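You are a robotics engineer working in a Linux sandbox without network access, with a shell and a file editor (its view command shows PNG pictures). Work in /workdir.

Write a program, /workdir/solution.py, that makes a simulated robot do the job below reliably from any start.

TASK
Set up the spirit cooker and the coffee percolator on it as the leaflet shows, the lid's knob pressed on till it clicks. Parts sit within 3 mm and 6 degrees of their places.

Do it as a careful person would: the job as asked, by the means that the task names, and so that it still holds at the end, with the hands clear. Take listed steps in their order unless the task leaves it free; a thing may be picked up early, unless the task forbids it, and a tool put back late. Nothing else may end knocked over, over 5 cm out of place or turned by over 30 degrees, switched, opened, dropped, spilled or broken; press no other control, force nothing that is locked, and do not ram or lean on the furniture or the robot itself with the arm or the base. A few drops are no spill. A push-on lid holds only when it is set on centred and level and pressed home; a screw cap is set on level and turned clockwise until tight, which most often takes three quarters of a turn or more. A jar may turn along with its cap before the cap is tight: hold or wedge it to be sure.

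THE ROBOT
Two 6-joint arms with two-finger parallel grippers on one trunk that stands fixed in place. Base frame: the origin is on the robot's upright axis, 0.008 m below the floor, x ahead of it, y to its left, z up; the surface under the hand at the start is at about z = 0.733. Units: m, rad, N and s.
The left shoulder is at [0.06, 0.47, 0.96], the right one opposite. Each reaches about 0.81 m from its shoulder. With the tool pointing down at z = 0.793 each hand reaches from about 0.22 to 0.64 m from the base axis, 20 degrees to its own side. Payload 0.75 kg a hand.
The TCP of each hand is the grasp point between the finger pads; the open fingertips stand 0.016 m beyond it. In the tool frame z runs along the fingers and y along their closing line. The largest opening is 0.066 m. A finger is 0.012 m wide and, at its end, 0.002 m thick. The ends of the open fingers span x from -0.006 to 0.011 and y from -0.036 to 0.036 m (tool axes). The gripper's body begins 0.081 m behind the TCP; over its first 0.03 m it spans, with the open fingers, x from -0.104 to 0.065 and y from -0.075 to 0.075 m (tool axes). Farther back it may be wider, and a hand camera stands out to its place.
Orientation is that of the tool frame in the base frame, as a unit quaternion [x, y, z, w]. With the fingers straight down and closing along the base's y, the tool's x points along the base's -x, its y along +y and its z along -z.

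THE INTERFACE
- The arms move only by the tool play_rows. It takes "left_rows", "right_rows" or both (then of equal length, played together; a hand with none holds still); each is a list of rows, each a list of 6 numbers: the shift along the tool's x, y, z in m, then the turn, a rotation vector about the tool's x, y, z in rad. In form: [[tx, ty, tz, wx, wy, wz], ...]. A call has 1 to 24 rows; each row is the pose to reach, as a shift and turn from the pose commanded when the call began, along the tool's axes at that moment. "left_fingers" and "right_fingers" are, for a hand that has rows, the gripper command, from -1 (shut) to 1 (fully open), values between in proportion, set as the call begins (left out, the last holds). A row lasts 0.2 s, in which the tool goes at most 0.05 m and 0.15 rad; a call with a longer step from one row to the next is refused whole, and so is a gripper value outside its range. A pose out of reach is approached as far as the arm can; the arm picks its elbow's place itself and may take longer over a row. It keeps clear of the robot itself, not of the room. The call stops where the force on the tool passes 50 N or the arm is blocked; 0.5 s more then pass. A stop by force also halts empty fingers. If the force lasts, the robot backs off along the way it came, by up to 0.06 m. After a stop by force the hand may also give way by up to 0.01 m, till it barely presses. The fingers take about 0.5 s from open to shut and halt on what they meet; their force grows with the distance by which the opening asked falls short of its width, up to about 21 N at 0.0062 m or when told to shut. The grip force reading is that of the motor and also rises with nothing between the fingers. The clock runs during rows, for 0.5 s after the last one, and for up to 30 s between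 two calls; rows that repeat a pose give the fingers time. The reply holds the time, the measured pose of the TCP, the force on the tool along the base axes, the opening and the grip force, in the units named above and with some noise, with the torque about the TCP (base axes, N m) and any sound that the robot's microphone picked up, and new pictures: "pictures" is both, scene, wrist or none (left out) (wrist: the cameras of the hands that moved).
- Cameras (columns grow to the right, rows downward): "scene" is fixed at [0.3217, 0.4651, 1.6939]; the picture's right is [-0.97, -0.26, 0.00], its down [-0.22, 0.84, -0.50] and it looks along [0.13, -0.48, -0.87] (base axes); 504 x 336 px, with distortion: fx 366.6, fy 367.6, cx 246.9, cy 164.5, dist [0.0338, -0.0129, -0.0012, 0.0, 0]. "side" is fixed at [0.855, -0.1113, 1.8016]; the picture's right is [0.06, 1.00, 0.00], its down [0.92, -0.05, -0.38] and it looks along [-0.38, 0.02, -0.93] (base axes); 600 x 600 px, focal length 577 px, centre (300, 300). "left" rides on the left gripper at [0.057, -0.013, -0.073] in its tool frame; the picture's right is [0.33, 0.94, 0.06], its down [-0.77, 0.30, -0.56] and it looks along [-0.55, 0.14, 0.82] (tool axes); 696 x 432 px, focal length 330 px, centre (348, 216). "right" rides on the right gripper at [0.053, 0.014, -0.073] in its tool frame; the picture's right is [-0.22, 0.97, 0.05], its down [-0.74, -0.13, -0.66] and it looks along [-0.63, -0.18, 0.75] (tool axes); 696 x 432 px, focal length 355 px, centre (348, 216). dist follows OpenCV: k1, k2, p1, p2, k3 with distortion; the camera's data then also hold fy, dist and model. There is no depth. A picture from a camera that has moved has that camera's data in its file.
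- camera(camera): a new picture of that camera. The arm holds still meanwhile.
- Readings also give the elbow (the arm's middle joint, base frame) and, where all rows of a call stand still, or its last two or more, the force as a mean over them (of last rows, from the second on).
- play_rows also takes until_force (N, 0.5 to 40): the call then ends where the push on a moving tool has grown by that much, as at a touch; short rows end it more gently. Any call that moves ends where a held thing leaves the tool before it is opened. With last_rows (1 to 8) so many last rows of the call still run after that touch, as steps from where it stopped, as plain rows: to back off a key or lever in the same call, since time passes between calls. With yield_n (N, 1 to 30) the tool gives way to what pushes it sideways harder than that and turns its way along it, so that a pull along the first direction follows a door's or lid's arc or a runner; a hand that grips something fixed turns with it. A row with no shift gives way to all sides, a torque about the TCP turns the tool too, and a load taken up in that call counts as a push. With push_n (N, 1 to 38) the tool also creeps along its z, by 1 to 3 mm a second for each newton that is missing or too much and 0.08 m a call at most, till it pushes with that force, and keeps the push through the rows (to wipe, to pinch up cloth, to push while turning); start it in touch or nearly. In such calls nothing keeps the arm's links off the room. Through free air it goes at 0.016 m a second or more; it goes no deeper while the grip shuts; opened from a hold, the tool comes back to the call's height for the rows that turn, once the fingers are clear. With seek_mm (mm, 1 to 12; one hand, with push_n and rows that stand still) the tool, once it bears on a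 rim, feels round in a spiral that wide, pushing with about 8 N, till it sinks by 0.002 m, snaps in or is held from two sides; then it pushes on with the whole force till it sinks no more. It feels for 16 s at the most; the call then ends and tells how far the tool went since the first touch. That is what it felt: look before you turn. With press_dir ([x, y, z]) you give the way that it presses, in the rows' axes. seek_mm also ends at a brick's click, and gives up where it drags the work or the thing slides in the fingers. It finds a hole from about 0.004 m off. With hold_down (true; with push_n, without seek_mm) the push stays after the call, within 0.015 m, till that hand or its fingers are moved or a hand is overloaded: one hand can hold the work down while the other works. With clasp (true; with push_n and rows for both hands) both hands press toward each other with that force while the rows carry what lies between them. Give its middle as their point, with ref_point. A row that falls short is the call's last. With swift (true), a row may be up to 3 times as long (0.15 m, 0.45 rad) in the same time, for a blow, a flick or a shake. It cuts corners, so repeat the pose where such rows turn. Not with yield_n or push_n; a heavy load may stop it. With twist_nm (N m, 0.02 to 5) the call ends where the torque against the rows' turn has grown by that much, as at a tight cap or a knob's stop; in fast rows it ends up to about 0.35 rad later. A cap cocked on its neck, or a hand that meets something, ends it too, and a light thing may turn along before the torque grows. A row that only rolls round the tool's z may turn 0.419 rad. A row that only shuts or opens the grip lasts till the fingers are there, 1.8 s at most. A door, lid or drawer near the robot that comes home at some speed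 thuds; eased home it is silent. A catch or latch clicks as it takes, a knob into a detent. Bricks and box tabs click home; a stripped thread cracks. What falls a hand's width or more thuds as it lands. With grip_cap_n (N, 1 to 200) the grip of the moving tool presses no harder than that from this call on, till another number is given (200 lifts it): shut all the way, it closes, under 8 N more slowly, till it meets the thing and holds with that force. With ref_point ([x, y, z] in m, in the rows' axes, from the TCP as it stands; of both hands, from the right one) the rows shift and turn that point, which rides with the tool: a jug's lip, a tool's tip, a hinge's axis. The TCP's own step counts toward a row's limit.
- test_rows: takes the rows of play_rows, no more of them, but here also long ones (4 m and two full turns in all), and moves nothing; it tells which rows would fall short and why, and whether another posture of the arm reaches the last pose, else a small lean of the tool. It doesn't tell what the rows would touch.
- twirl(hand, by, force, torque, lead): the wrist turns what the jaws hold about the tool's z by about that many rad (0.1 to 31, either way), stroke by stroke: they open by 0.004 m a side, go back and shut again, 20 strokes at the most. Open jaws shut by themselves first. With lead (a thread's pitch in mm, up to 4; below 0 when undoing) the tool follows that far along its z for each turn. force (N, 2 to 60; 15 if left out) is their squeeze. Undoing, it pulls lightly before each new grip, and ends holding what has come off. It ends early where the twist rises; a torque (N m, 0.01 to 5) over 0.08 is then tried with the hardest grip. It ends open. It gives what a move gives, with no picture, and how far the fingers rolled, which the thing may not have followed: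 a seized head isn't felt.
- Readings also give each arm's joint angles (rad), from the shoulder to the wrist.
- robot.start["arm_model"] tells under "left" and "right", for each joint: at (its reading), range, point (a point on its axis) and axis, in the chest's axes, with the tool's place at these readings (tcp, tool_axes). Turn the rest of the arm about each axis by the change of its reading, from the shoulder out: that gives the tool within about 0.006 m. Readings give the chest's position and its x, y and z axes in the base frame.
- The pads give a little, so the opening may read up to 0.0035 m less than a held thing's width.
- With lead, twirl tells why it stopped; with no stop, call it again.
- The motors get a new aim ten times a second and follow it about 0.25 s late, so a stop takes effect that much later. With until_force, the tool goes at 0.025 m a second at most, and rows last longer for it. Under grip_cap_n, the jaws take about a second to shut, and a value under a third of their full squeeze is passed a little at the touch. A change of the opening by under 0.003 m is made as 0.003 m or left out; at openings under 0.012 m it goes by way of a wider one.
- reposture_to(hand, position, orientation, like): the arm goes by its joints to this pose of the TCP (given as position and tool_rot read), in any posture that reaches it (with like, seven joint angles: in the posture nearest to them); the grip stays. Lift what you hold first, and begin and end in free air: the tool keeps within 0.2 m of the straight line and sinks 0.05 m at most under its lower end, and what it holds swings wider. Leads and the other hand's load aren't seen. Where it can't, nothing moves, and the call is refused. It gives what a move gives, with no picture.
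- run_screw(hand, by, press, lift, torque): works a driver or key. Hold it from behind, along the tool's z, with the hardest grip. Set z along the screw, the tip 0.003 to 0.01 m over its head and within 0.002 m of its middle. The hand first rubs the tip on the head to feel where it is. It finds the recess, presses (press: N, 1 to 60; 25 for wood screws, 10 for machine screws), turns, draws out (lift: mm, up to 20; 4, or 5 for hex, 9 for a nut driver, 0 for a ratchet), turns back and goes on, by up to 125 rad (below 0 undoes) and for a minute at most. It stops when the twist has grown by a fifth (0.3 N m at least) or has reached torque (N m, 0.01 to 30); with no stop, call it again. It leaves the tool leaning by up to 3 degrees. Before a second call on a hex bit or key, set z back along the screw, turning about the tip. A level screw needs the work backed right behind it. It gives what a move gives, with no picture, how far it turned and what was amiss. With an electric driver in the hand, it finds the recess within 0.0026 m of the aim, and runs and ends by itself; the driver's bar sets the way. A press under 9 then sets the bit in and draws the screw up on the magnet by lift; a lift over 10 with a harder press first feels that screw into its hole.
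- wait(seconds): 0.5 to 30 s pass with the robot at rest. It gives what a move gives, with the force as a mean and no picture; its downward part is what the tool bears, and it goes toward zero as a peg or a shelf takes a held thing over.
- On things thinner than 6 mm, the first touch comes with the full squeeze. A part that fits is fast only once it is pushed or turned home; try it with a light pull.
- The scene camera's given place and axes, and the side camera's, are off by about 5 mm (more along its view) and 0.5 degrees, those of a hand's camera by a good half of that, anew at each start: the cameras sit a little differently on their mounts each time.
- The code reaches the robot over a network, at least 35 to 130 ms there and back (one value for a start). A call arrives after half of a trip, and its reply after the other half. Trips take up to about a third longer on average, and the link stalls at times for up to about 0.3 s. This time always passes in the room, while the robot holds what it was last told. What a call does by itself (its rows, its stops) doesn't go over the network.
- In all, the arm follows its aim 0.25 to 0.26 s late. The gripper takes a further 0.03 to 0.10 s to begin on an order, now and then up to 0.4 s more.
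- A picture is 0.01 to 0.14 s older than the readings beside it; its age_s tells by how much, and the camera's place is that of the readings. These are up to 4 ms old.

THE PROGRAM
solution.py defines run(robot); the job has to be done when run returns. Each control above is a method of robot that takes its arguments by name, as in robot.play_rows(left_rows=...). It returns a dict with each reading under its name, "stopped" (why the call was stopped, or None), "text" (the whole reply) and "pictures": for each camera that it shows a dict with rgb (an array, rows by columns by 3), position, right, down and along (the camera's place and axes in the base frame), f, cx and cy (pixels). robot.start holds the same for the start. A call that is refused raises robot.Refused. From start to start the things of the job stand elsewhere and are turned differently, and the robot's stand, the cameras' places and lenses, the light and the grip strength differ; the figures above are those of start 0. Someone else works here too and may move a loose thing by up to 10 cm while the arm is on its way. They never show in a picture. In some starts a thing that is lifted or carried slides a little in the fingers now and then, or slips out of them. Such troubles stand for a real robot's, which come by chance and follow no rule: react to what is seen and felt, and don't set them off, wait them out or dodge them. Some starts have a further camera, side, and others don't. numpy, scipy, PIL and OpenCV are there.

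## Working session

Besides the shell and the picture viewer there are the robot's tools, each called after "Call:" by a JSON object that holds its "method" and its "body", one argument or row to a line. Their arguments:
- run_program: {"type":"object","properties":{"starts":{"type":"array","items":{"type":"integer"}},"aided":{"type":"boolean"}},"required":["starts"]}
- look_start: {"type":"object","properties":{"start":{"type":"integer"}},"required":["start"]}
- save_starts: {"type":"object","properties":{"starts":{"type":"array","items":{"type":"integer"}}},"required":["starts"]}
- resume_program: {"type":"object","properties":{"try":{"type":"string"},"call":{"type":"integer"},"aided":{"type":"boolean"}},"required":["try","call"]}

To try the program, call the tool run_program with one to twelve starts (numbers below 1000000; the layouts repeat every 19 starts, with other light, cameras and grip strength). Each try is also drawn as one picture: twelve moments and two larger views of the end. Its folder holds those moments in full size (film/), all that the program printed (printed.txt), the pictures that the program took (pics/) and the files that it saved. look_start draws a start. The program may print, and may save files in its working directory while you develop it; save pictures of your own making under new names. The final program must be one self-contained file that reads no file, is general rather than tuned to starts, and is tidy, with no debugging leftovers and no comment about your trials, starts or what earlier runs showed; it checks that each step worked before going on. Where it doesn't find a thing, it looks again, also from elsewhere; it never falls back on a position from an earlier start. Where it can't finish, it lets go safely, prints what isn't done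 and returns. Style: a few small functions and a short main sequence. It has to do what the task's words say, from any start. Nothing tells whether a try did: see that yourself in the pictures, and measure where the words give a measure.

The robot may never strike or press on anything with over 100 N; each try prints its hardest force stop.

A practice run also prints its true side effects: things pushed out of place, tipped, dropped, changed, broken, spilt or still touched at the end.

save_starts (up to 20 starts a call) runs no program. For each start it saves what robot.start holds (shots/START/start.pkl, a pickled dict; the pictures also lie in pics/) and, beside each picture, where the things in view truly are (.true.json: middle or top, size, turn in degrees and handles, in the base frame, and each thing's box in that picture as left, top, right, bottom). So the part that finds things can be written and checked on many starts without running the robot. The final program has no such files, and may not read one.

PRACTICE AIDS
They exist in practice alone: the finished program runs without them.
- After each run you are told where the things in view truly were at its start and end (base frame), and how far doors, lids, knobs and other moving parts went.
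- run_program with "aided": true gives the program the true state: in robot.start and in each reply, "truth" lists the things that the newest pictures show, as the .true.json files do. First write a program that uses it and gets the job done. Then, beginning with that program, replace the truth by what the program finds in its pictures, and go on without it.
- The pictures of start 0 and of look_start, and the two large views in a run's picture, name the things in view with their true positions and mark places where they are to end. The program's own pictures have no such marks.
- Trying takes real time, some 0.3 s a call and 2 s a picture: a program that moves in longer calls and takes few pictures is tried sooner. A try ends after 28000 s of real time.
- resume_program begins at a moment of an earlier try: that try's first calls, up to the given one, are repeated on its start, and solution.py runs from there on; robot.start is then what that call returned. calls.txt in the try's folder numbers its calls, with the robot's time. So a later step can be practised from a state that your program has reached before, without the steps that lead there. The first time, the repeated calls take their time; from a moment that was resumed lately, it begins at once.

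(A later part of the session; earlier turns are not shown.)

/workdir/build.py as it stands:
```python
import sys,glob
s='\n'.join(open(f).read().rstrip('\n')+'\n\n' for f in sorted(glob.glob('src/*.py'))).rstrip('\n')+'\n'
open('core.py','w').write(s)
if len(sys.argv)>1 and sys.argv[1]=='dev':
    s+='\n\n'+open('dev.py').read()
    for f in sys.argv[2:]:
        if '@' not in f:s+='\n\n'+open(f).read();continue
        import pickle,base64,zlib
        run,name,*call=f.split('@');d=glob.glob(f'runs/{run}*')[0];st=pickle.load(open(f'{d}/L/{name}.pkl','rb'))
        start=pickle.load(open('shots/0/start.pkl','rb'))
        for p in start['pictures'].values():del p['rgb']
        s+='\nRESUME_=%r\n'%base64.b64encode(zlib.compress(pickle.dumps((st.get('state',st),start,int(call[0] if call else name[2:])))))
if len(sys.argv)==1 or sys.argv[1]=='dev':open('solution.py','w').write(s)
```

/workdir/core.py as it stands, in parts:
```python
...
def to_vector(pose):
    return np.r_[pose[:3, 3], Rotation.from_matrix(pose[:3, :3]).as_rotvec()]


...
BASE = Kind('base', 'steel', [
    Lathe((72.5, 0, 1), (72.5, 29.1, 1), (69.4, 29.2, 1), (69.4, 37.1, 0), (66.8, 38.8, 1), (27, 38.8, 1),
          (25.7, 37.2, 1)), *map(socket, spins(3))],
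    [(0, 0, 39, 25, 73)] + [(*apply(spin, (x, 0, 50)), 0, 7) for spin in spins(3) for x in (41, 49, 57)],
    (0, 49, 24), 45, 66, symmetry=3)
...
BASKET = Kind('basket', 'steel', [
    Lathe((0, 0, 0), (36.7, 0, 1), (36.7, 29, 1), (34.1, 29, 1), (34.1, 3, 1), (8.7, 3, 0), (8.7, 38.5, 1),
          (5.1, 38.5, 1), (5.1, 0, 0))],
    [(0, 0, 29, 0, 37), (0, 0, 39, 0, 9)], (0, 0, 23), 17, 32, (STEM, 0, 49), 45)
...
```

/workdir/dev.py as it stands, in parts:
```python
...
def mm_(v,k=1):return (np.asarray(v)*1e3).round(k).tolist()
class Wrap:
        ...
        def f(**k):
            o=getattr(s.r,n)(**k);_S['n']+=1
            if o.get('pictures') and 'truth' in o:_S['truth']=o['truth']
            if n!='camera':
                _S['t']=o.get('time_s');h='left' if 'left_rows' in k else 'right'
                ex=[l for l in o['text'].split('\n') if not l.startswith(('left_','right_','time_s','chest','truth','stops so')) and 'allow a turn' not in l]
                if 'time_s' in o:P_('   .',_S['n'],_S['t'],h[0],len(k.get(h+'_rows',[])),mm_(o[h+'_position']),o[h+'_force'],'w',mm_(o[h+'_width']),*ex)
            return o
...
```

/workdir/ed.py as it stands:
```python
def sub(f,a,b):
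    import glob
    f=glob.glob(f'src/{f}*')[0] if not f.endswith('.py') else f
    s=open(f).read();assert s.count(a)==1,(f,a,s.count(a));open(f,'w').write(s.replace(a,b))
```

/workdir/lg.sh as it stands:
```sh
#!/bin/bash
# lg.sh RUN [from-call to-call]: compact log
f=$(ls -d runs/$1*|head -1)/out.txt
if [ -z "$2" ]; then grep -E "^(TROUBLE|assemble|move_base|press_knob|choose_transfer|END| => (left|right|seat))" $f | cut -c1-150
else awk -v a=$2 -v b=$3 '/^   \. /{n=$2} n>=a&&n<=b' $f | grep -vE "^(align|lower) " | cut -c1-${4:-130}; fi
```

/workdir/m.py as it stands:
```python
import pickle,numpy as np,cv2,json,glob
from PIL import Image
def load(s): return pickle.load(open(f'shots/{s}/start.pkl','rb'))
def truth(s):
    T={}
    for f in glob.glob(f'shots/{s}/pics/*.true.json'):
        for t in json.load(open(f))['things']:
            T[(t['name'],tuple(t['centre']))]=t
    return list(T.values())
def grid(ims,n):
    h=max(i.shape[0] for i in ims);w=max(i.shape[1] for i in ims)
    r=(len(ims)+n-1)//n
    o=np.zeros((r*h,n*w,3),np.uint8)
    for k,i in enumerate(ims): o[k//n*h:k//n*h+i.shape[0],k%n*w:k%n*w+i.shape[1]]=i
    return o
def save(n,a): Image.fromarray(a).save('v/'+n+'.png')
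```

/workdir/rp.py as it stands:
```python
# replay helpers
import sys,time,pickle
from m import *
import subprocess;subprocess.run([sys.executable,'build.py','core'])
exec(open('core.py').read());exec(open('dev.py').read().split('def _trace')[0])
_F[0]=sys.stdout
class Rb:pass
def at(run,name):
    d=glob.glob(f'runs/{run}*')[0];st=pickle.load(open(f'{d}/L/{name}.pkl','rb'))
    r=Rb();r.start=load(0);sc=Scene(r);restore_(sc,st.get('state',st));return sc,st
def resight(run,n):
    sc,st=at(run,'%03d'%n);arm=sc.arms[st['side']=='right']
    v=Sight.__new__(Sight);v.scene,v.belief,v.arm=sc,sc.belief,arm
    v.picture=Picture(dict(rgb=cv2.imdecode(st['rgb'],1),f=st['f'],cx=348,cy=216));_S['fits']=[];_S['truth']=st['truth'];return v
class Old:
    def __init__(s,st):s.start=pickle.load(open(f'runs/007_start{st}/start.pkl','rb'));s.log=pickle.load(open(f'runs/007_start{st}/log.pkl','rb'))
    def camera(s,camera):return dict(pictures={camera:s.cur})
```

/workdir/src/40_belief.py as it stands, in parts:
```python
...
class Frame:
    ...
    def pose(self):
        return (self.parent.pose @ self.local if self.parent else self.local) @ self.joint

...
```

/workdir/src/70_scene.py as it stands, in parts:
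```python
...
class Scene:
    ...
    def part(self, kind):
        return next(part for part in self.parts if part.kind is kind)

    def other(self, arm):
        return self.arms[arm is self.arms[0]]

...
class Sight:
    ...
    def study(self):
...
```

```bash
cd /workdir && ls runs | tail -2; ./lg.sh 013 0 640 150 | head -90
```

```text
012_start1
013_start1
start
   . 534 608.5 r 0 [409.7, -33.8, 982.4] [-4.2, -6.6, -3.7] w 48.2
survey  call 534
assemble knob call 534
choose_transfer knob call 534
 => right lean 0.20 0.0s
pick right knob call 534
   . 535 609.8 l 3 [304.3, 78.2, 1138.3] [-4.3, 6.2, -5.1] w 65.9
   . 536 612.8 l 12 [345.5, 450.7, 1138.1] [5.0, -0.7, 2.8] w 65.9
   . 537 614.5 l 6 [340.3, 451.8, 1019.8] [0.6, -0.1, 2.9] w 65.9
   . 538 615.7 r 3 [409.0, -34.1, 1001.7] [-6.5, -9.0, -4.0] w 65.9
   . 539 616.7 r 2 [412.3, -32.7, 1020.8] [-7.0, -9.6, -4.5] w 65.9
  look 0 right call 540 0.1s scale 1.0220 table 0.7274 missing []
      shield5 -- 0.71/195 d[5.0, -0.0, -1.0] tilt 0/0
      lid9 ok 0.85/456 step[-0.2, -0.1, -0.0] 0.1deg d[5.0, -0.0, 0.0] tilt 0/0
      knob10 ok 0.77/278 step[-0.1, -0.0, 0.6] 0.3deg d[5.0, -0.0, -2.0] tilt 0/0
   . 541 618.4 r 3 [411.5, -31.3, 976.3] [8.7, 10.6, 2.1] w 48.0
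  look 1 right call 542 0.1s scale 1.0220 table 0.7274 missing []
      shield5 -- 0.67/240 d[5.0, -0.0, -1.0] tilt 0/0
      lid9 ok 0.81/582 step[-0.3, 0.5, -0.6] 0.1deg d[5.0, -0.0, 0.0] tilt 0/0
      knob10 ok 0.75/355 step[-0.0, 0.1, -0.7] 0.1deg d[5.0, -0.0, -2.0] tilt 0/0
 => align [0.7, 0.8, 1.1] rot [11.0, 19.0, -0.0]
   . 543 619.8 r 1 [410.4, -31.3, 969.5] [7.5, 10.5, 1.9] w 48.0
   . 544 620.6 r 1 [409.9, -31.5, 965.1] [7.1, 9.2, 2.3] w 48.0
   . 545 621.4 r 1 [410.3, -31.0, 960.5] [8.1, 9.8, 1.1] w 48.0
   . 546 622.2 r 1 [410.1, -31.7, 957.9] [6.1, 9.4, 1.0] w 48.0
   . 547 623.0 r 1 [409.8, -32.1, 954.8] [6.9, 9.9, 1.7] w 48.0
   . 548 623.7 r 1 [410.9, -33.2, 952.5] [6.8, 8.8, 1.0] w 48.0
   . 549 624.5 r 1 [410.5, -33.1, 947.8] [3.7, 5.4, 0.6] w 48.0
   . 550 625.3 r 1 [410.8, -32.7, 947.9] [4.8, 6.1, 1.3] w 48.0
   . 551 626.1 r 1 [411.1, -32.7, 948.0] [3.9, 5.0, 1.5] w 48.0
   . 552 626.9 r 1 [410.6, -31.7, 947.1] [5.1, 6.3, 1.1] w 48.0
 => lower [0.2, 0.7, 0.4] rot [-6.0, -2.0, 3.0]
 => align [0.2, 0.7, 0.4] rot [-6.0, -2.0, 3.0]
   . 553 628.5 r 4 [410.9, -31.9, 947.0] [4.8, 7.0, 3.3] w 28.6
   . 554 630.1 r 5 [408.9, -33.7, 975.8] [0.2, 0.6, -2.7] w 28.6
place right knob lid call 554
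   . 555 631.3 r 3 [409.2, -33.6, 1003.4] [-4.3, -4.4, -3.8] w 28.6
   . 556 632.3 r 2 [411.1, -30.8, 1004.3] [2.8, 3.8, 2.1] w 28.6
   . 557 633.5 r 3 [410.3, -31.4, 993.1] [3.2, 3.4, 3.1] w 28.6
  look 2 right call 558 0.1s scale 1.0220 table 0.7273 missing []
      shield5 -- 0.65/195 d[5.0, -0.0, -1.0] tilt 0/0
      lid9 ok 0.82/852 step[-1.2, 0.4, -0.0] 0.3deg d[6.0, 1.0, 0.0] tilt 0/0
      knob10 ok 0.69/375 step[1.2, 0.3, 0.2] 1.2deg d[6.0, 0.0, -2.0] tilt 2/1
   . 559 634.7 r 1 [409.5, -33.0, 974.3] [1.3, 1.5, 3.1] w 28.6
   . 560 635.5 r 1 [409.1, -33.6, 968.1] [0.8, 2.2, 3.2] w 28.6
 => align [-0.3, -0.6, 1.7] rot [5.0, -2.0, -5.0]
view left call 560
   . 561 638.5 l 12 [302.1, 75.7, 1134.3] [-2.9, 7.2, -4.4] w 65.9
  look 3 left call 562 0.2s scale 1.0220 table 0.7275 missing []
      base0 ok 0.77/270 step[0.3, -0.4, 0.2] 0.3deg d[6.0, -1.0, -1.0] tilt 0/0
      shield5 ok 0.73/652 step[-0.3, -0.1, -0.3] 0.1deg d[5.0, -0.0, -1.0] tilt 0/0
      lid9 ok 0.83/399 step[-0.8, 0.5, -0.1] 0.2deg d[5.0, 0.0, 0.0] tilt 0/0
      pot6 -- 0.36/361 d[-5.0, -5.0, -1.0] tilt 0/0
      rest2 ok 0.49/71 step[0.3, 0.0, 0.1] 0.2deg d[5.0, -0.0, -0.0] tilt 0/0
      rest4 ok 0.67/77 step[0.0, -0.0, -0.0] 0.0deg d[5.0, 1.0, -0.0] tilt 0/0
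      knob10 -- 0.91/36 d[6.0, -0.0, -2.0] tilt 1/0
  look 4 right call 563 0.1s scale 1.0221 table 0.7275 missing []
      shield5 -- 0.64/249 d[5.0, -0.0, -1.0] tilt 0/0
      lid9 ok 0.74/777 step[-0.4, 0.2, 0.2] 0.1deg d[5.0, 0.0, 0.0] tilt 0/0
      knob10 ok 0.70/381 step[0.0, 0.1, -0.1] 0.1deg d[6.0, 0.0, -2.0] tilt 1/0
   . 564 640.2 r 1 [409.8, -33.0, 961.2] [1.4, 2.0, 2.8] w 28.6
 => align [0.5, 0.3, 1.4] rot [5.0, -1.0, 2.0]
   . 565 641.0 r 1 [409.1, -33.0, 957.3] [1.5, 1.2, 2.2] w 28.6
   . 566 641.9 r 1 [409.9, -32.8, 952.7] [1.5, 1.9, 2.5] w 28.6
   . 567 642.7 r 1 [409.3, -33.3, 951.3] [1.2, 2.1, 2.4] w 28.6
   . 568 643.5 r 1 [409.2, -33.5, 947.2] [2.6, 2.5, 2.4] w 28.6
   . 569 644.3 r 1 [410.4, -33.2, 946.8] [3.8, 4.4, 5.6] w 28.6
 => lower [1.0, 0.1, 0.7] rot [0.0, 3.0, -2.0]
let_go right lid call 569
   . 570 645.9 r 4 [409.8, -33.6, 945.0] [2.3, 3.6, 2.3] w 47.7
   . 571 647.9 r 7 [409.2, -34.2, 979.9] [-5.8, -7.6, -2.5] w 47.7
  look 5 right call 572 0.1s scale 1.0221 table 0.7275 missing []
      shield5 -- 0.65/254 d[5.0, -1.0, -1.0] tilt 0/0
      lid9 ok 0.83/603 step[-0.1, 0.0, 0.1] 0.1deg d[5.0, 0.0, 0.0] tilt 0/0
      knob10 ok 0.72/342 step[-0.9, 0.3, -0.1] 0.6deg d[6.0, 0.0, -3.0] tilt 1/0
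  look 6 left call 573 0.2s scale 1.0220 table 0.7274 missing []
      base0 ok 0.66/318 step[2.4, -1.0, -0.2] 0.3deg d[6.0, -0.0, -1.0] tilt 0/0
      shield5 ok 0.70/648 step[0.0, -0.0, -0.2] 0.1deg d[5.0, -0.0, -1.0] tilt 0/0
      lid9 ok 0.90/287 step[-0.1, 0.1, -0.1] 0.0deg d[6.0, 1.0, 0.0] tilt 0/0
      pot6 -- 0.38/358 d[-4.0, -5.0, -1.0] tilt 0/0
      rest2 ok 0.56/71 step[0.2, -0.2, 0.1] 0.3deg d[4.0, 0.0, -0.0] tilt 0/1
      rest4 ok 0.64/77 step[0.0, -0.0, 0.0] 0.0deg d[5.0, 1.0, -0.0] tilt 0/0
      knob10 ok 0.83/91 step[-0.3, -0.1, 0.2] 0.1deg d[6.0, 0.0, -3.0] tilt 0/0
 => seat error [-0.2, -0.3, -0.8, 4.7, 9.0, 5.9]
survey  call 573
press_knob knob call 573
   . 574 652.0 l 12 [345.2, 449.3, 1136.1] [5.7, -0.4, 2.9] w 65.9
   . 575 653.6 l 5 [340.1, 452.1, 1019.9] [0.2, -0.2, 2.5] w 65.9
   . 576 654.9 r 3 [410.1, -34.4, 1020.1] [-8.1, -10.8, -4.5] w 65.6
```

```bash
cd /workdir && ./lg.sh 013 579 615 150 | grep -v "^      "; grep "^   \. " runs/013_start1/out.txt | awk 'NF>13' | head; tail -3 runs/013_start1/calls.txt; grep -c . runs/013_start1/calls.txt
```

```text
   . 580 659.2 r 4 [407.9, -33.9, 994.5] [6.8, 7.8, 1.9] w 0.0
   . 581 660.0 r 1 [407.9, -34.3, 978.0] [3.6, 3.5, 2.1] w 0.0
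   . 582 660.8 r 1 [408.5, -33.5, 976.5] [1.7, 2.5, 2.8] w 0.0
   . 583 661.6 r 1 [408.4, -33.7, 975.7] [0.6, 0.4, 2.1] w 0.0
   . 584 662.4 r 1 [408.9, -34.6, 975.0] [1.6, 1.8, 2.8] w 0.0
 => align [-0.1, -0.2, 2.9] rot [-0.0, -1.0, 3.0]
   . 585 663.2 r 1 [409.1, -34.3, 972.4] [0.8, 1.6, 2.7] w 0.0
   . 586 664.1 r 1 [409.0, -34.6, 966.9] [0.9, 1.6, 2.5] w 0.0
   . 587 664.9 r 1 [409.6, -34.3, 966.5] [4.6, 6.0, 10.4] w 0.0
   . 588 665.7 r 1 [410.0, -34.0, 966.5] [4.8, 4.4, 12.7] w 0.0
   . 589 666.4 r 1 [409.8, -34.0, 966.4] [3.1, 2.7, 14.9] w 0.0
   . 590 667.2 r 1 [409.3, -34.6, 966.5] [-3.9, -4.9, 8.3] w 0.0
   . 591 668.0 r 1 [409.5, -34.3, 966.5] [1.9, 1.7, 13.0] w 0.0
   . 592 668.8 r 1 [409.7, -34.1, 966.3] [-2.3, -4.9, 15.6] w 0.0
   . 593 669.6 r 1 [410.1, -33.6, 966.1] [2.6, 2.9, 20.9] w 0.0
   . 594 670.4 r 1 [409.7, -33.9, 966.0] [-0.8, -2.5, 18.6] w 0.0
   . 595 671.2 r 1 [409.7, -33.9, 966.0] [-0.8, -0.9, 21.7] w 0.0
   . 596 671.9 r 1 [408.5, -34.2, 965.7] [-1.9, -3.8, 19.4] w 0.0
   . 597 672.7 r 1 [408.6, -34.0, 965.7] [0.8, 1.3, 23.4] w 0.0
   . 598 673.5 r 1 [408.7, -34.0, 965.7] [-2.3, -3.9, 22.6] w 0.0
   . 599 674.3 r 1 [408.6, -34.1, 965.7] [-4.7, -8.0, 22.6] w 0.0
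   . 600 675.1 r 1 [409.4, -34.1, 965.1] [1.2, -0.1, 29.7] w 0.0 heard: snap
   . 601 676.0 r 1 [409.5, -34.2, 965.1] [-2.1, -1.7, 29.4] w 0.0
   . 602 676.8 r 1 [409.4, -34.3, 965.1] [-2.9, -3.0, 29.4] w 0.0
   . 603 677.5 r 1 [409.4, -34.2, 965.1] [-7.4, -9.9, 27.7] w 0.0
   . 604 678.3 r 1 [409.4, -34.2, 965.1] [-1.9, -1.8, 32.5] w 0.0
   . 605 679.1 r 1 [409.8, -33.9, 965.0] [-5.3, -7.8, 39.1] w 0.0
   . 606 679.9 r 1 [409.8, -34.0, 965.0] [-0.3, -0.7, 41.7] w 0.0
   . 607 681.2 r 2 [409.7, -33.8, 965.3] [2.1, 2.6, 9.5] w 0.0
   . 608 682.3 r 3 [408.7, -35.3, 1000.2] [-6.6, -8.2, -3.0] w 0.0
TROUBLE in press_knob the knob has not clicked
   . 609 683.7 l 4 [339.9, 452.1, 1019.1] [0.7, 0.2, 2.9] w 65.9
   . 610 685.3 r 4 [408.7, -35.3, 1000.6] [-1.5, -0.8, 1.0] w 12.0
survey  call 610
press_knob knob call 610
   . 611 686.5 r 3 [409.0, -34.9, 1014.0] [-7.8, -9.0, -4.0] w 65.9
   . 612 687.7 r 3 [409.8, -33.6, 995.2] [5.5, 8.8, 2.7] w 65.9
  look 8 right call 613 0.1s scale 1.0220 table 0.7274 missing []
   . 614 689.9 r 4 [409.8, -33.6, 994.9] [1.0, 2.0, -0.8] w 0.0
   . 615 690.7 r 1 [409.2, -34.5, 976.3] [1.3, 3.2, 2.2] w 0.0
   . 600 675.1 r 1 [409.4, -34.1, 965.1] [1.2, -0.1, 29.7] w 0.0 heard: snap
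714 779.2 s play_rows
715 780.4 s play_rows
716 783.6 s play_rows
716
```

```bash
cd /workdir && grep -c heard runs/012_start1/out.txt; cat > t.py <<'E'
from ed import sub
sub('60',"        self.clicked = 'click' in reply['text']\n","        self.clicked |= any(sound in str(reply.get('heard')) for sound in ('click', 'snap'))\n")
sub('60',"self.robot, self.side, self.load = robot, side, None","self.robot, self.side, self.load, self.clicked = robot, side, None, False")
sub('70',"self.rack, self.border, self.station, self.clicked = [], None, None, False","self.rack, self.border, self.station = [], None, None")
sub('70',"        arm.load, part.seated = part, False\n","        arm.load, part.seated, arm.clicked, self.other(arm).clicked = part, False, False, False\n")
sub('90',"        scene.clicked |= arm.clicked\n        if scene.clicked or","        if arm.clicked or")
sub('90',"    if not scene.clicked:","    if not arm.clicked:")
sub('90',"if not part and scene.clicked:","if not part and any(arm.clicked for arm in scene.arms):")
E
python t.py; python build.py dev
```

```text
0
```

Call:
{"method": "run_program", "body": {
  "starts": [0,2,3,4,5,6],
  "aided": true
}}

```text
start 0: the program ran to its end; ended at 726 s after 593 calls; force stops 0; side effects: none; picture: runs/014_start0/film.png
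truly, at the start (base frame, m): spirit cooker base middle [0.6, -0.064, 0.759], turned -32.0 degrees; brass spirit burner middle [0.416, 0.038, 0.755], turned -22.0 degrees; pot rest middle [0.423, 0.244, 0.766], turned 9.0 degrees; pot rest middle [0.414, 0.199, 0.766], turned -1.0 degrees; pot rest middle [0.417, 0.148, 0.766], turned -7.0 degrees; orange wind shield middle [0.621, 0.243, 0.766], turned -41.0 degrees; blue percolator pot middle [0.458, -0.283, 0.782], turned 153.0 degrees; percolator stem middle [0.728, -0.421, 0.778], turned 7.0 degrees; percolator basket middle [0.388, -0.44, 0.753], turned 11.0 degrees; percolator lid middle [0.517, -0.441, 0.751], turned -142.0 degrees; amber lid knob middle [0.418, -0.087, 0.745], turned -93.0 degrees
truly, at the end (base frame, m): spirit cooker base middle [0.431, 0.009, 0.759], turned -17.0 degrees; brass spirit burner middle [0.432, 0.009, 0.768], turned -31.0 degrees; pot rest middle [0.388, -0.001, 0.798], turned -167.0 degrees; pot rest middle [0.462, -0.023, 0.798], turned -47.0 degrees; pot rest middle [0.444, 0.052, 0.798], turned 73.0 degrees; orange wind shield middle [0.432, 0.01, 0.796], turned -92.0 degrees; blue percolator pot middle [0.428, 0.003, 0.859], turned -136.0 degrees; percolator stem middle [0.728, -0.421, 0.778], turned 7.0 degrees; percolator basket middle [0.388, -0.44, 0.753], turned 11.0 degrees; percolator lid middle [0.517, -0.441, 0.751], turned -142.0 degrees; amber lid knob middle [0.379, -0.221, 0.745], turned -90.0 degrees
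the right hand is far off its way
the left arm was stopped: stopped in row 6 (left hand): the held thing left the tool; the commanded pose is now the measured one
the pot does not sit right
the pot does not sit right
the pot does not sit right
the pot does not sit right

start 2: the program crashed; ended at 542 s after 411 calls; force stops 0; side effects: brew screen is still touched; picture: runs/014_start2/film.png
truly, at the start (base frame, m): spirit cooker base middle [0.534, -0.02, 0.744], turned -159.0 degrees; brass spirit burner middle [0.435, 0.434, 0.74], turned -101.0 degrees; pot rest middle [0.32, 0.31, 0.751], turned 12.0 degrees; pot rest middle [0.331, 0.283, 0.751], turned 6.0 degrees; pot rest middle [0.322, 0.262, 0.751], turned 6.0 degrees; orange wind shield middle [0.51, 0.247, 0.751], turned -61.0 degrees; blue percolator pot middle [0.64, -0.208, 0.766], turned -105.0 degrees; percolator stem middle [0.485, -0.244, 0.762], turned -134.0 degrees; percolator basket middle [0.353, -0.041, 0.738], turned -127.0 degrees; percolator lid middle [0.683, -0.381, 0.737], turned 48.0 degrees; amber lid knob middle [0.364, 0.14, 0.73], turned 101.0 degrees
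truly, at the end (base frame, m): spirit cooker base middle [0.368, 0.011, 0.744], turned -178.0 degrees; brass spirit burner middle [0.369, 0.011, 0.753], turned -129.0 degrees; pot rest middle [0.37, -0.031, 0.781], turned -88.0 degrees; pot rest middle [0.404, 0.033, 0.781], turned 32.0 degrees; pot rest middle [0.331, 0.031, 0.781], turned 152.0 degrees; orange wind shield middle [0.364, 0.018, 1.006], turned -87.0 degrees; blue percolator pot middle [0.64, -0.208, 0.766], turned -105.0 degrees; percolator stem middle [0.485, -0.244, 0.762], turned -134.0 degrees; percolator basket middle [0.41, -0.118, 0.738], turned -134.0 degrees; percolator lid middle [0.683, -0.381, 0.737], turned 48.0 degrees; amber lid knob middle [0.364, 0.14, 0.73], turned 101.0 degrees
the basket is not where it was
the right arm was stopped: out of reach
the right arm was stopped: out of reach
the right arm was stopped: out of reach
the right arm was stopped: out of reach
Traceback (most recent call last):
  File "solution.py", line 1296, in run
    try:_run(w)
        ~~~~^^^
  File "solution.py", line 1197, in run
    park(scene, arm)
    ~~~~^^^^^^^^^^^^
  File "solution.py", line 969, in park
    travel(scene, arm, shift(.35, .45 * arm.sign, 1.02) @ DOWN, None if arm.load else OPEN)
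    ~~~~~~^^^^^^^^^^^^^^^^^^^^^^^^^^^^^^^^^^^^^^^^^^^^^^^^^^^^^^^^^^^^^^^^^^^^^^^^^^^^^^^^^
  File "solution.py", line 964, in travel
    arm.follow(path, opening)
    ~~~~~~~~~~^^^^^^^^^^^^^^^
  File "solution.py", line 508, in follow
    self.play([to_vector(inv(poses[i]) @ pose) for pose in poses[i + 1:i + 25]], opening)
    ~~~~~~~~~^^^^^^^^^^^^^^^^^^^^^^^^^^^^^^^^^^^^^^^^^^^^^^^^^^^^^^^^^^^^^^^^^^^^^^^^^^^^
  File "solution.py", line 495, in play
    raise Trouble(f"the {self.side} arm was stopped: {reply['stopped'] or 'out of reach'}")
<run_path>.Trouble: the left arm was stopped: out of reach

start 3: the program ran to its end; ended at 509 s after 430 calls; force stops 0; side effects: none; picture: runs/014_start3/film.png
truly, at the start (base frame, m): spirit cooker base middle [0.548, -0.121, 0.753], turned -4.0 degrees; brass spirit burner middle [0.397, -0.463, 0.749], turned 136.0 degrees; pot rest middle [0.287, 0.185, 0.76], turned -8.0 degrees; pot rest middle [0.287, 0.146, 0.76], turned -2.0 degrees; pot rest middle [0.288, 0.078, 0.76], turned 3.0 degrees; orange wind shield middle [0.564, -0.46, 0.76], turned -56.0 degrees; blue percolator pot middle [0.578, 0.114, 0.775], turned 35.0 degrees; percolator stem middle [0.326, -0.25, 0.771], turned 61.0 degrees; percolator basket middle [0.361, -0.071, 0.747], turned 37.0 degrees; percolator lid middle [0.476, -0.305, 0.746], turned -22.0 degrees; amber lid knob middle [0.276, 0.033, 0.739], turned 38.0 degrees
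truly, at the end (base frame, m): spirit cooker base middle [0.411, 0.068, 0.753], turned 30.0 degrees; brass spirit burner middle [0.412, 0.068, 0.762], turned -104.0 degrees; pot rest middle [0.389, 0.032, 0.79], turned -120.0 degrees; pot rest middle [0.453, 0.069, 0.79], turned 0.0 degrees; pot rest middle [0.39, 0.106, 0.79], turned 120.0 degrees; orange wind shield middle [0.411, 0.069, 0.788], turned 37.0 degrees; blue percolator pot middle [0.415, 0.07, 0.849], turned 30.0 degrees; percolator stem middle [0.326, -0.25, 0.771], turned 61.0 degrees; percolator basket middle [0.361, -0.071, 0.747], turned 37.0 degrees; percolator lid middle [0.476, -0.305, 0.746], turned -22.0 degrees; amber lid knob middle [0.276, 0.033, 0.739], turned 38.0 degrees
the pot does not sit right
the stem is not where it was
the stem is not where it was
the stem is not where it was
the stem is not where it was

start 4: the program ran to its end; ended at 673 s after 578 calls; force stops 0; side effects: none; picture: runs/014_start4/film.png
truly, at the start (base frame, m): spirit cooker base middle [0.475, -0.078, 0.754], turned 54.0 degrees; brass spirit burner middle [0.311, -0.188, 0.75], turned 88.0 degrees; pot rest middle [0.356, 0.257, 0.762], turned 0.0 degrees; pot rest middle [0.353, 0.206, 0.762], turned -14.0 degrees; pot rest middle [0.346, 0.169, 0.762], turned -5.0 degrees; orange wind shield middle [0.543, -0.291, 0.762], turned 89.0 degrees; blue percolator pot middle [0.533, 0.106, 0.778], turned 9.0 degrees; percolator stem middle [0.337, -0.297, 0.773], turned -119.0 degrees; percolator basket middle [0.365, -0.39, 0.748], turned -73.0 degrees; percolator lid middle [0.417, -0.552, 0.747], turned -58.0 degrees; amber lid knob middle [0.322, -0.036, 0.74],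 turned 54.0 degrees
truly, at the end (base frame, m): spirit cooker base middle [0.353, -0.041, 0.754], turned 76.0 degrees; brass spirit burner middle [0.353, -0.04, 0.764], turned 62.0 degrees; pot rest middle [0.384, -0.009, 0.793], turned 46.0 degrees; pot rest middle [0.31, -0.03, 0.793], turned 165.0 degrees; pot rest middle [0.365, -0.083, 0.793], turned -74.0 degrees; orange wind shield middle [0.353, -0.04, 0.791], turned 156.0 degrees; blue percolator pot middle [0.358, -0.044, 0.854], turned -45.0 degrees; percolator stem middle [0.355, -0.039, 0.854], turned -101.0 degrees; percolator basket middle [0.354, -0.039, 0.878], turned -14.0 degrees; percolator lid middle [0.354, -0.039, 0.914], turned 21.0 degrees; amber lid knob middle [0.354, -0.039, 0.937], turned 52.0 degrees

start 5: the program ran to its end; ended at 1152 s after 655 calls; force stops 0; side effects: none; picture: runs/014_start5/film.png
truly, at the start (base frame, m): spirit cooker base middle [0.508, -0.029, 0.755], turned 110.0 degrees; brass spirit burner middle [0.273, 0.093, 0.751], turned 62.0 degrees; pot rest middle [0.296, 0.238, 0.762], turned -8.0 degrees; pot rest middle [0.286, 0.204, 0.762], turned 0.0 degrees; pot rest middle [0.293, 0.182, 0.762], turned 0.0 degrees; orange wind shield middle [0.472, 0.197, 0.762], turned 28.0 degrees; blue percolator pot middle [0.514, -0.221, 0.777], turned -172.0 degrees; percolator stem middle [0.365, -0.115, 0.773], turned 91.0 degrees; percolator basket middle [0.355, -0.45, 0.749], turned -91.0 degrees; percolator lid middle [0.479, -0.418, 0.748], turned 8.0 degrees; amber lid knob middle [0.351, -0.197, 0.741], turned -15.0 degrees
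truly, at the end (base frame, m): spirit cooker base middle [0.406, 0.033, 0.755], turned 179.0 degrees; brass spirit burner middle [0.406, 0.033, 0.764], turned 89.0 degrees; pot rest middle [0.369, 0.054, 0.792], turned 149.0 degrees; pot rest middle [0.442, 0.054, 0.792], turned 29.0 degrees; pot rest middle [0.405, -0.009, 0.792], turned -91.0 degrees; orange wind shield middle [0.406, 0.033, 0.79], turned 51.0 degrees; blue percolator pot middle [0.401, 0.033, 0.85], turned -180.0 degrees; percolator stem middle [0.365, -0.115, 0.773], turned 91.0 degrees; percolator basket middle [0.355, -0.45, 0.749], turned -91.0 degrees; percolator lid middle [0.479, -0.418, 0.748], turned 8.0 degrees; amber lid knob middle [0.351, -0.197, 0.741], turned -15.0 degrees
cannot make out: pot rest
cannot make out: pot rest
the fingers do not get down to the base
the stem is not where it was
the stem is not where it was
the stem is not where it was
the stem is not where it was

start 6: the program ran to its end; ended at 784 s after 669 calls; force stops 0; side effects: none; picture: runs/014_start6/film.png
truly, at the start (base frame, m): spirit cooker base middle [0.494, 0.011, 0.742], turned 158.0 degrees; brass spirit burner middle [0.324, 0.116, 0.738], turned 142.0 degrees; pot rest middle [0.321, 0.29, 0.749], turned 13.0 degrees; pot rest middle [0.33, 0.219, 0.749], turned 17.0 degrees; pot rest middle [0.344, 0.174, 0.749], turned 4.0 degrees; orange wind shield middle [0.497, 0.299, 0.749], turned -160.0 degrees; blue percolator pot middle [0.588, -0.161, 0.764], turned 4.0 degrees; percolator stem middle [0.45, -0.226, 0.76], turned -63.0 degrees; percolator basket middle [0.55, -0.363, 0.736], turned 112.0 degrees; percolator lid middle [0.385, -0.439, 0.735],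 turned 75.0 degrees; amber lid knob middle [0.366, -0.042, 0.729], turned -65.0 degrees
truly, at the end (base frame, m): spirit cooker base middle [0.36, -0.021, 0.742], turned -135.0 degrees; brass spirit burner middle [0.36, -0.021, 0.751], turned 67.0 degrees; pot rest middle [0.319, -0.031, 0.779], turned -164.0 degrees; pot rest middle [0.371, 0.02, 0.779], turned 75.0 degrees; pot rest middle [0.39, -0.05, 0.779], turned -45.0 degrees; orange wind shield middle [0.36, -0.022, 0.777], turned 93.0 degrees; blue percolator pot middle [0.357, -0.014, 0.836], turned 104.0 degrees; percolator stem middle [0.359, -0.02, 0.836], turned -36.0 degrees; percolator basket middle [0.359, -0.02, 0.859], turned 167.0 degrees; percolator lid middle [0.359, -0.018, 0.893], turned 137.0 degrees; amber lid knob middle [0.359, -0.018, 0.915], turned -49.0 degrees
the fingers do not get down to the knob
```

```bash
cd /workdir; for d in runs/014*; do echo "== $d"; grep -E "heard|END|Error" $d/out.txt | cut -c1-200; done
```

```text
== runs/014_start0
END real 873s cpu 78s
== runs/014_start2
END real 657s cpu 70s
== runs/014_start3
END real 641s cpu 51s
== runs/014_start4
   . 574 666.5 r 1 [354.3, -37.5, 962.2] [2.7, 3.7, 10.1] w 0.0 heard: snap
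END real 847s cpu 80s
== runs/014_start5
END real 1206s cpu 254s
== runs/014_start6
   . 666 778.3 r 1 [359.5, -17.8, 943.9] [2.9, 4.3, 22.7] w 0.0 heard: snap
END real 961s cpu 86s
```

```bash
cd /workdir; f=runs/014_start0/out.txt; grep -B9 -m1 "far off" $f | cut -c1-150; echo; grep -B6 -A16 -m1 "left the tool" $f | cut -c1-190; grep -B7 "TROUBLE in assemble the pot does" $f | grep -E "pot6|base0|shield" | cut -c1-130
```

```text
place right base call 98
   . 99 163.6 r 3 [553.2, -51.5, 864.1] [-0.4, -0.5, -6.6] w 48.5
   . 100 165.2 r 5 [395.1, 15.0, 878.7] [5.4, 8.1, -4.2] w 48.5
   . 101 166.4 r 3 [388.6, 22.1, 833.0] [1.8, 1.7, -0.1] w 48.5
  look 18 right call 102 0.1s scale 1.0179 table 0.7280 missing []
      base0 ok 0.74/2356 step[1.6, 0.1, 0.2] 1.3deg d[2.0, -0.0, -5.0] tilt 3/3
      rest2 ok 0.69/145 step[0.7, -0.4, -0.7] 0.2deg d[1.0, 2.0, -4.0] tilt 0/0
      rest3 ok 0.58/123 step[0.1, 0.1, -0.0] 0.0deg d[1.0, 1.0, -4.0] tilt 0/0
align right call 102
TROUBLE in align the right hand is far off its way

   . 301 408.7 l 1 [550.3, 220.1, 792.9] [-0.4, 0.4, -0.2] w 23.8
   . 302 409.6 l 1 [551.7, 219.1, 794.4] [-6.0, 2.8, -0.8] w 23.8
 => align [-0.3, -0.3, -1.8] rot [3.0, 4.0, -1.0]
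   . 303 411.2 l 4 [551.7, 218.8, 794.5] [-1.0, 0.9, 0.4] w 3.0
   . 304 412.6 l 4 [548.3, 220.4, 809.2] [0.0, 0.5, -4.9] w 3.0
place left wind shield base call 304
   . 305 414.9 l 6 [547.8, 220.4, 912.3] [-8.4, 3.5, -2.4] w 0.0 stopped in row 6 (left hand): the held thing left the tool; the commanded pose is now the measured one
TROUBLE in place the left arm was stopped: stopped in row 6 (left hand): the held thing left the tool; the commanded pose is now the measured one
TROUBLE in assemble the left arm was stopped: stopped in row 6 (left hand): the held thing left the tool; the commanded pose is now the measured one
   . 306 416.5 l 4 [548.8, 220.4, 911.9] [-1.3, 0.4, -0.9] w 12.0
   . 307 417.8 l 3 [546.7, 221.4, 945.5] [-5.6, 3.2, -3.0] w 12.0
   . 308 419.1 r 4 [346.8, -445.8, 1022.6] [1.2, 0.4, 1.6] w 65.9
survey  call 308
view left call 308
   . 309 422.4 l 13 [587.5, 253.3, 1038.3] [11.3, -5.9, 3.5] w 65.9
  look 55 left call 310 0.6s scale 1.0203 table 0.7289 missing []
      base0 ok 0.72/829 step[0.9, -0.4, 0.1] 0.2deg d[1.0, 1.0, -5.0] tilt 0/0
      burner1 ok 0.72/424 step[0.3, 0.1, 0.1] 0.1deg d[2.0, 0.0, -3.0] tilt 0/0
      rest2 ok 0.55/54 step[0.1, -0.1, 0.1] 0.1deg d[2.0, 0.0, -3.0] tilt 0/0
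      rest4 ok 0.49/126 step[-0.3, -0.4, 0.3] 0.4deg d[1.0, 2.0, -4.0] tilt 4/0
      shield5 ok 0.90/1335 step[-0.0, 0.0, 0.1] 0.0deg d[2.0, 2.0, -3.0] tilt 0/0
view left call 310
   . 311 427.4 l 18 [496.4, 339.2, 966.1] [7.6, -1.9, 1.0] w 65.9
      base0 ok 0.62/410 step[0.4, 0.4, 0.2] 0.4deg d[1.0, 1.0, -5.0] tilt 0/0
      shield5 ok 0.65/809 step[0.5, -0.2, -0.5] 0.2deg d[2.0, 1.0, -4.0] tilt 0/0
      pot6 ok 0.72/921 step[-1.7, -0.2, -1.0] 0.9deg d[2.0, 2.0, -4.0] tilt 1/0
      shield5 ok 0.63/771 step[-1.0, -0.4, -0.0] 0.5deg d[1.0, 0.0, -4.0] tilt 0/0
      pot6 ok 0.71/1091 MOVED step[1.3, 4.7, 0.1] 1.1deg d[3.0, -3.0, -3.0] tilt 0/0
      shield5 ok 0.71/858 step[-0.8, -0.1, 0.1] 0.3deg d[1.0, 0.0, -4.0] tilt 0/0
      pot6 ok 0.73/1112 MOVED step[1.2, 4.5, 0.4] 1.0deg d[3.0, -3.0, -2.0] tilt 0/0
      shield5 ok 0.68/927 step[-0.5, 0.2, -0.0] 0.2deg d[1.0, 0.0, -4.0] tilt 0/0
      pot6 ok 0.71/1078 MOVED step[1.3, 4.7, 0.0] 1.6deg d[3.0, -2.0, -2.0] tilt 0/0
```

```bash
cd /workdir && f=runs/014_start2/out.txt; grep -B5 -m1 "not where" $f | cut -c1-150; echo; grep -B3 -m1 "out of reach" $f | cut -c1-400; grep "^   \..*out of reach" $f | cut -c1-300 | tail -2;  f=runs/014_start3/out.txt; grep -B14 -m1 "stem is not where" $f | cut -c1-150;f=runs/014_start6/out.txt; grep -B9 -m1 "do not get" $f | cut -c1-150;f=runs/014_start5/out.txt; grep -B12 -m1 "do not get" $f | cut -c1-150
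```

```text
      base0 ok 0.79/1615 step[0.0, 1.1, 0.7] 0.3deg d[5.0, -12.0, -1.0] tilt 0/0
      basket8 ok 0.87/1634 step[-0.3, -0.1, 0.2] 0.1deg d[4.0, -9.0, -1.0] tilt 0/0
   . 45 138.9 r 3 [351.0, -40.3, 786.3] [-0.3, -0.2, 1.4] w 32.0
  look 17 right call 46 0.3s scale 0.9706 table 0.7185 missing []
      basket8 ok 0.79/1757 step[-0.2, -0.0, 0.3] 0.0deg d[3.0, -8.0, -0.0] tilt 0/0
TROUBLE in pick the basket is not where it was

 => align [0.2, 1.6, -1.5] rot [-1.0, 2.0, -9.0]
view right call 371
   . 372 477.0 r 3 [344.0, -439.8, 1074.5] [-0.8, -0.8, -3.9] w 65.6
   . 373 481.1 r 19 [447.2, -117.3, 1050.5] [-3.9, -3.2, 0.1] w 65.6 right hand out of reach, approached as far as the arm can: row 18 (row 18: the arm is stretched; short by 0.007 m and 0.052 rad)
   . 408 537.4 r 19 [437.5, -101.4, 1040.6] [-4.8, -3.2, 0.0] w 65.6 right hand out of reach, approached as far as the arm can: row 19 (row 19: the arm is stretched; short by 0.009 m and 0.07 rad)
   . 411 541.5 l 8 [304.9, -17.7, 1019.6] [-1.9, 4.1, -1.9] w 2.4 left hand out of reach, approached as far as the arm can: row 5 (row 5: the arm is stretched; short by 0.006 m and 0.017 rad)
survey  call 406
assemble stem call 406
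choose_transfer stem call 406
 => right lean 0.50 0.1s
pick right stem call 406
   . 407 478.2 l 5 [410.1, 124.6, 1090.5] [-4.7, 4.1, -1.9] w 65.8
   . 408 481.0 l 11 [343.7, 455.6, 1123.8] [4.8, -1.0, 4.2] w 65.8
   . 409 482.4 l 4 [342.5, 458.3, 1018.4] [0.3, 0.4, 2.7] w 65.8
   . 410 484.4 r 7 [326.6, -246.8, 883.2] [5.0, 2.1, -1.5] w 65.6
  look 64 right call 411 0.1s scale 0.9753 table 0.7272 missing []
      base0 ok 0.90/209 step[-0.6, 0.1, -0.7] 0.1deg d[2.0, -4.0, -1.0] tilt 0/0
      shield5 -- 0.96/124 d[2.0, -5.0, -0.0] tilt 0/0
      basket8 ok 0.79/716 step[0.4, -0.0, 0.0] 0.1deg d[0.0, -5.0, -1.0] tilt 0/0
      knob10 ok 0.85/98 step[0.2, 0.3, 0.2] 0.1deg d[1.0, -4.0, -2.0] tilt 0/0
TROUBLE in pick the stem is not where it was
   . 53 141.9 r 1 [363.8, -40.9, 767.7] [5.5, 7.4, -2.7] w 48.1
   . 54 142.7 r 1 [363.9, -40.9, 767.3] [4.9, 5.9, -2.6] w 48.1
   . 55 143.4 r 1 [364.1, -40.7, 767.3] [2.9, 4.7, -1.4] w 48.1
 => align [-0.8, -1.6, -2.2] rot [-1.0, 6.0, -1.0]
lower right call 55
   . 56 144.2 r 1 [366.0, -38.9, 767.3] [-3.7, -4.3, 2.2] w 48.1
   . 57 145.0 r 1 [367.1, -37.4, 766.3] [-2.5, -2.9, 2.1] w 48.1
   . 58 145.8 r 1 [368.1, -36.7, 766.8] [-1.9, -2.4, -0.6] w 48.1
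 => lower [3.2, 2.8, 25.2] rot [1.0, -22.0, -1.0]
TROUBLE in pick the fingers do not get down to the knob
   . 248 735.5 r 1 [459.3, -38.8, 803.1] [-1.4, -0.9, -1.6] w 66.0
   . 249 736.2 r 1 [460.0, -40.6, 800.7] [9.8, 10.6, -2.7] w 66.0
   . 250 737.0 r 1 [461.0, -39.3, 809.1] [3.4, 4.0, -3.7] w 66.0
   . 251 737.8 r 1 [460.8, -39.0, 811.7] [-2.0, -2.5, -2.9] w 66.0
   . 252 738.7 r 1 [461.5, -38.3, 812.0] [3.1, 3.7, -1.9] w 66.0
 => align [-0.3, -0.7, 0.5] rot [-6.0, 5.0, 1.0]
lower right call 252
   . 253 739.4 r 1 [463.4, -37.5, 806.8] [5.7, 6.5, 0.0] w 66.0
   . 254 740.2 r 1 [463.2, -37.6, 806.3] [4.2, 4.4, 1.2] w 66.0
   . 255 741.0 r 1 [463.1, -37.6, 806.2] [-3.5, -2.4, 1.3] w 66.0
   . 256 741.8 r 1 [463.0, -37.5, 806.3] [2.5, 2.9, 0.1] w 66.0
 => lower [1.1, 0.3, 30.6] rot [5.0, -7.0, -0.0]
TROUBLE in pick the fingers do not get down to the base
```

```bash
cd /workdir && cat > t.py <<'E'
from rp import *
v=resight('014_start2',17);p=v.scene.part(BASKET);b=p.pose;print([x.kind.name for x in v.study()],mm_(to_vector(inv(b)@p.pose)))
v=resight('014_start0',18);p=v.scene.part(BASE);print(mm_(p.pose[:3,3]),v.scene.station,v.arm.angles,v.arm.lead)
v=resight('014_start3',64);v.study();print([(f[0].kind.name,*f[1:4]) for f in _S['fits']])
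E
python t.py; grep -B9 -m1 "TROUBLE in assemble the pot does" runs/014_start0/out.txt | grep look; ./lg.sh 014_start0 103 112 | grep -v "^      "; grep -E "look|rest" runs/014_start5/out.txt | head -40 | cut -c1-140
python - <<'E'
from m import *
L=[('014_start3',64),('014_start0',73),('014_start0',72),('014_start5',4)]
save('a',grid([np.array(Image.open('runs/%s/L/%03d.jpg'%x)) for x in L],2))
E
```

```text
['basket'] [20.0, -58.8, 0.1, -1.4, -1.4, -597.3]
[433.7, 18.3, 784.9] [0.43 0.01] [ 0.90700763  0.69004685  1.40478029  0.41557321  0.58553442 -0.62609319] [-0.001  0.012  0.     0.     0.     0.   ]
  look 70 left call 424 0.2s scale 1.0208 table 0.7287 missing []
   . 103 168.2 l 4 [348.4, 449.6, 1016.7] [1.3, -0.2, -3.7] w 65.9
   . 104 169.5 r 3 [382.7, 17.5, 856.0] [-0.2, 0.8, -6.1] w 48.5
survey  call 104
   . 105 173.3 r 15 [348.1, -448.7, 1028.2] [5.3, 0.0, -0.3] w 48.5
   . 106 174.5 r 3 [342.9, -448.9, 1025.9] [0.8, -0.6, 0.1] w 48.5
view left call 106
   . 107 179.7 l 23 [374.0, -149.3, 853.2] [-3.6, 10.0, 1.2] w 65.9
  look 19 left call 108 0.4s scale 1.0176 table 0.7286 missing []
move_base base call 108
place right base call 108
   . 109 185.5 l 22 [351.9, 444.4, 1018.4] [5.3, -1.1, 1.2] w 65.9
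   . 110 189.2 r 15 [378.5, 7.6, 834.3] [-5.7, -7.4, -0.6] w 48.2
   . 111 190.4 r 3 [385.7, 16.8, 807.2] [-3.1, -3.2, -0.7] w 48.2
  look 20 right call 112 0.1s scale 1.0177 table 0.7285 missing []
  look 0 left call 3 7.6s scale 1.0020 table 0.7167 missing ['base', 'pot rest', 'pot rest', 'pot rest', 'pot', 'basket', 'lid']
  look 1 right call 6 11.8s scale 0.9994 table 0.7162 missing ['base', 'pot rest', 'pot rest', 'pot rest', 'lid']
      rest2 LOST 0.68/16 d[184.0, -432.0, -13.0] tilt 0/0
      rest2 LOST 0.56/25 d[184.0, -432.0, -13.0] tilt 0/0
  look 2 right call 8 8.1s scale 0.9888 table 0.7181 missing ['base', 'pot rest', 'pot rest', 'pot rest']
  look 3 left call 10 4.8s scale 0.9841 table 0.7197 missing ['base', 'pot rest', 'pot rest', 'pot rest']
  look 4 right call 13 8.0s scale 0.9801 table 0.7253 missing ['base', 'pot rest', 'pot rest', 'pot rest']
  look 5 left call 16 4.7s scale 0.9779 table 0.7263 missing ['base', 'pot rest', 'pot rest', 'pot rest']
  look 6 right call 19 1.0s scale 0.9779 table 0.7263 missing ['base', 'pot rest', 'pot rest', 'pot rest']
  look 7 right call 21 4.0s scale 0.9779 table 0.7260 missing ['base', 'pot rest', 'pot rest', 'pot rest']
      rest2 LOST 0.46/39 d[159.0, -398.0, -4.0] tilt 0/0
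  look 8 right call 23 2.2s scale 0.9776 table 0.7266 missing ['base', 'pot rest', 'pot rest', 'pot rest']
  look 9 left call 26 3.5s scale 0.9768 table 0.7269 missing ['pot rest', 'pot rest', 'pot rest']
  look 10 right call 30 2.2s scale 0.9773 table 0.7267 missing ['pot rest', 'pot rest', 'pot rest']
  look 11 left call 33 3.8s scale 0.9759 table 0.7286 missing ['pot rest', 'pot rest', 'pot rest']
  look 12 right call 37 1.9s scale 0.9755 table 0.7287 missing ['pot rest', 'pot rest', 'pot rest']
  look 13 left call 40 1.3s scale 0.9746 table 0.7292 missing ['pot rest', 'pot rest', 'pot rest']
  look 14 right call 42 4.1s scale 0.9742 table 0.7292 missing ['pot rest', 'pot rest', 'pot rest']
  look 15 right call 45 1.8s scale 0.9742 table 0.7291 missing ['pot rest', 'pot rest', 'pot rest']
  look 16 left call 48 2.1s scale 0.9746 table 0.7289 missing ['pot rest', 'pot rest', 'pot rest']
  look 17 right call 52 3.5s scale 0.9746 table 0.7288 missing ['pot rest', 'pot rest', 'pot rest']
  look 18 right call 54 2.9s scale 0.9744 table 0.7289 missing ['pot rest', 'pot rest', 'pot rest']
  look 19 left call 56 2.0s scale 0.9734 table 0.7285 missing ['pot rest', 'pot rest', 'pot rest']
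  look 20 left call 58 1.6s scale 0.9736 table 0.7284 missing ['pot rest', 'pot rest', 'pot rest']
  look 21 right call 62 2.7s scale 0.9742 table 0.7286 missing ['pot rest', 'pot rest', 'pot rest']
  look 22 right call 65 3.4s scale 0.9742 table 0.7285 missing ['pot rest', 'pot rest', 'pot rest']
  look 23 right call 67 3.1s scale 0.9741 table 0.7287 missing ['pot rest', 'pot rest', 'pot rest']
  look 24 left call 69 3.0s scale 0.9740 table 0.7287 missing ['pot rest', 'pot rest', 'pot rest']
  look 25 left call 71 2.8s scale 0.9743 table 0.7285 missing ['pot rest', 'pot rest', 'pot rest']
  look 26 right call 75 1.6s scale 0.9743 table 0.7285 missing ['pot rest', 'pot rest', 'pot rest']
  look 27 left call 77 1.6s scale 0.9736 table 0.7286 missing ['pot rest', 'pot rest', 'pot rest']
  look 28 right call 80 2.9s scale 0.9738 table 0.7286 missing ['pot rest']
      rest2 ok 0.74/149 step[0.1, -1.3, -0.0] 3.3deg d[-6.0, -0.0, -1.0] tilt 0/0
      rest3 ok 0.76/155 step[0.3, -0.3, -0.0] 1.1deg d[-5.0, 0.0, -1.0] tilt 0/0
  look 29 left call 83 1.8s scale 0.9735 table 0.7275 missing ['pot rest']
      rest2 ok 0.75/191 step[-0.4, 0.3, -0.0] 2.0deg d[-6.0, -0.0, -3.0] tilt 0/0
      rest3 ok 0.70/281 step[-0.7, -0.8, 0.3] 5.8deg d[-6.0, -0.0, -2.0] tilt 0/0
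  look 30 right call 87 1.0s scale 0.9735 table 0.7275 missing ['pot rest']
  look 31 left call 91 1.7s scale 0.9737 table 0.7275 missing ['pot rest']
      rest3 ok 0.65/48 step[-0.1, 0.5, 0.2] 0.3deg d[-4.0, 0.0, -2.0] tilt 0/0Traceback (most recent call last):
  File "/workdir/t.py", line 4, in <module>
    v=resight('014_start3',64);v.study();print([(f[0].kind.name,*f[1:4]) for f in _S['fits']])
                                                                                  ^^
NameError: name '_S' is not defined
```

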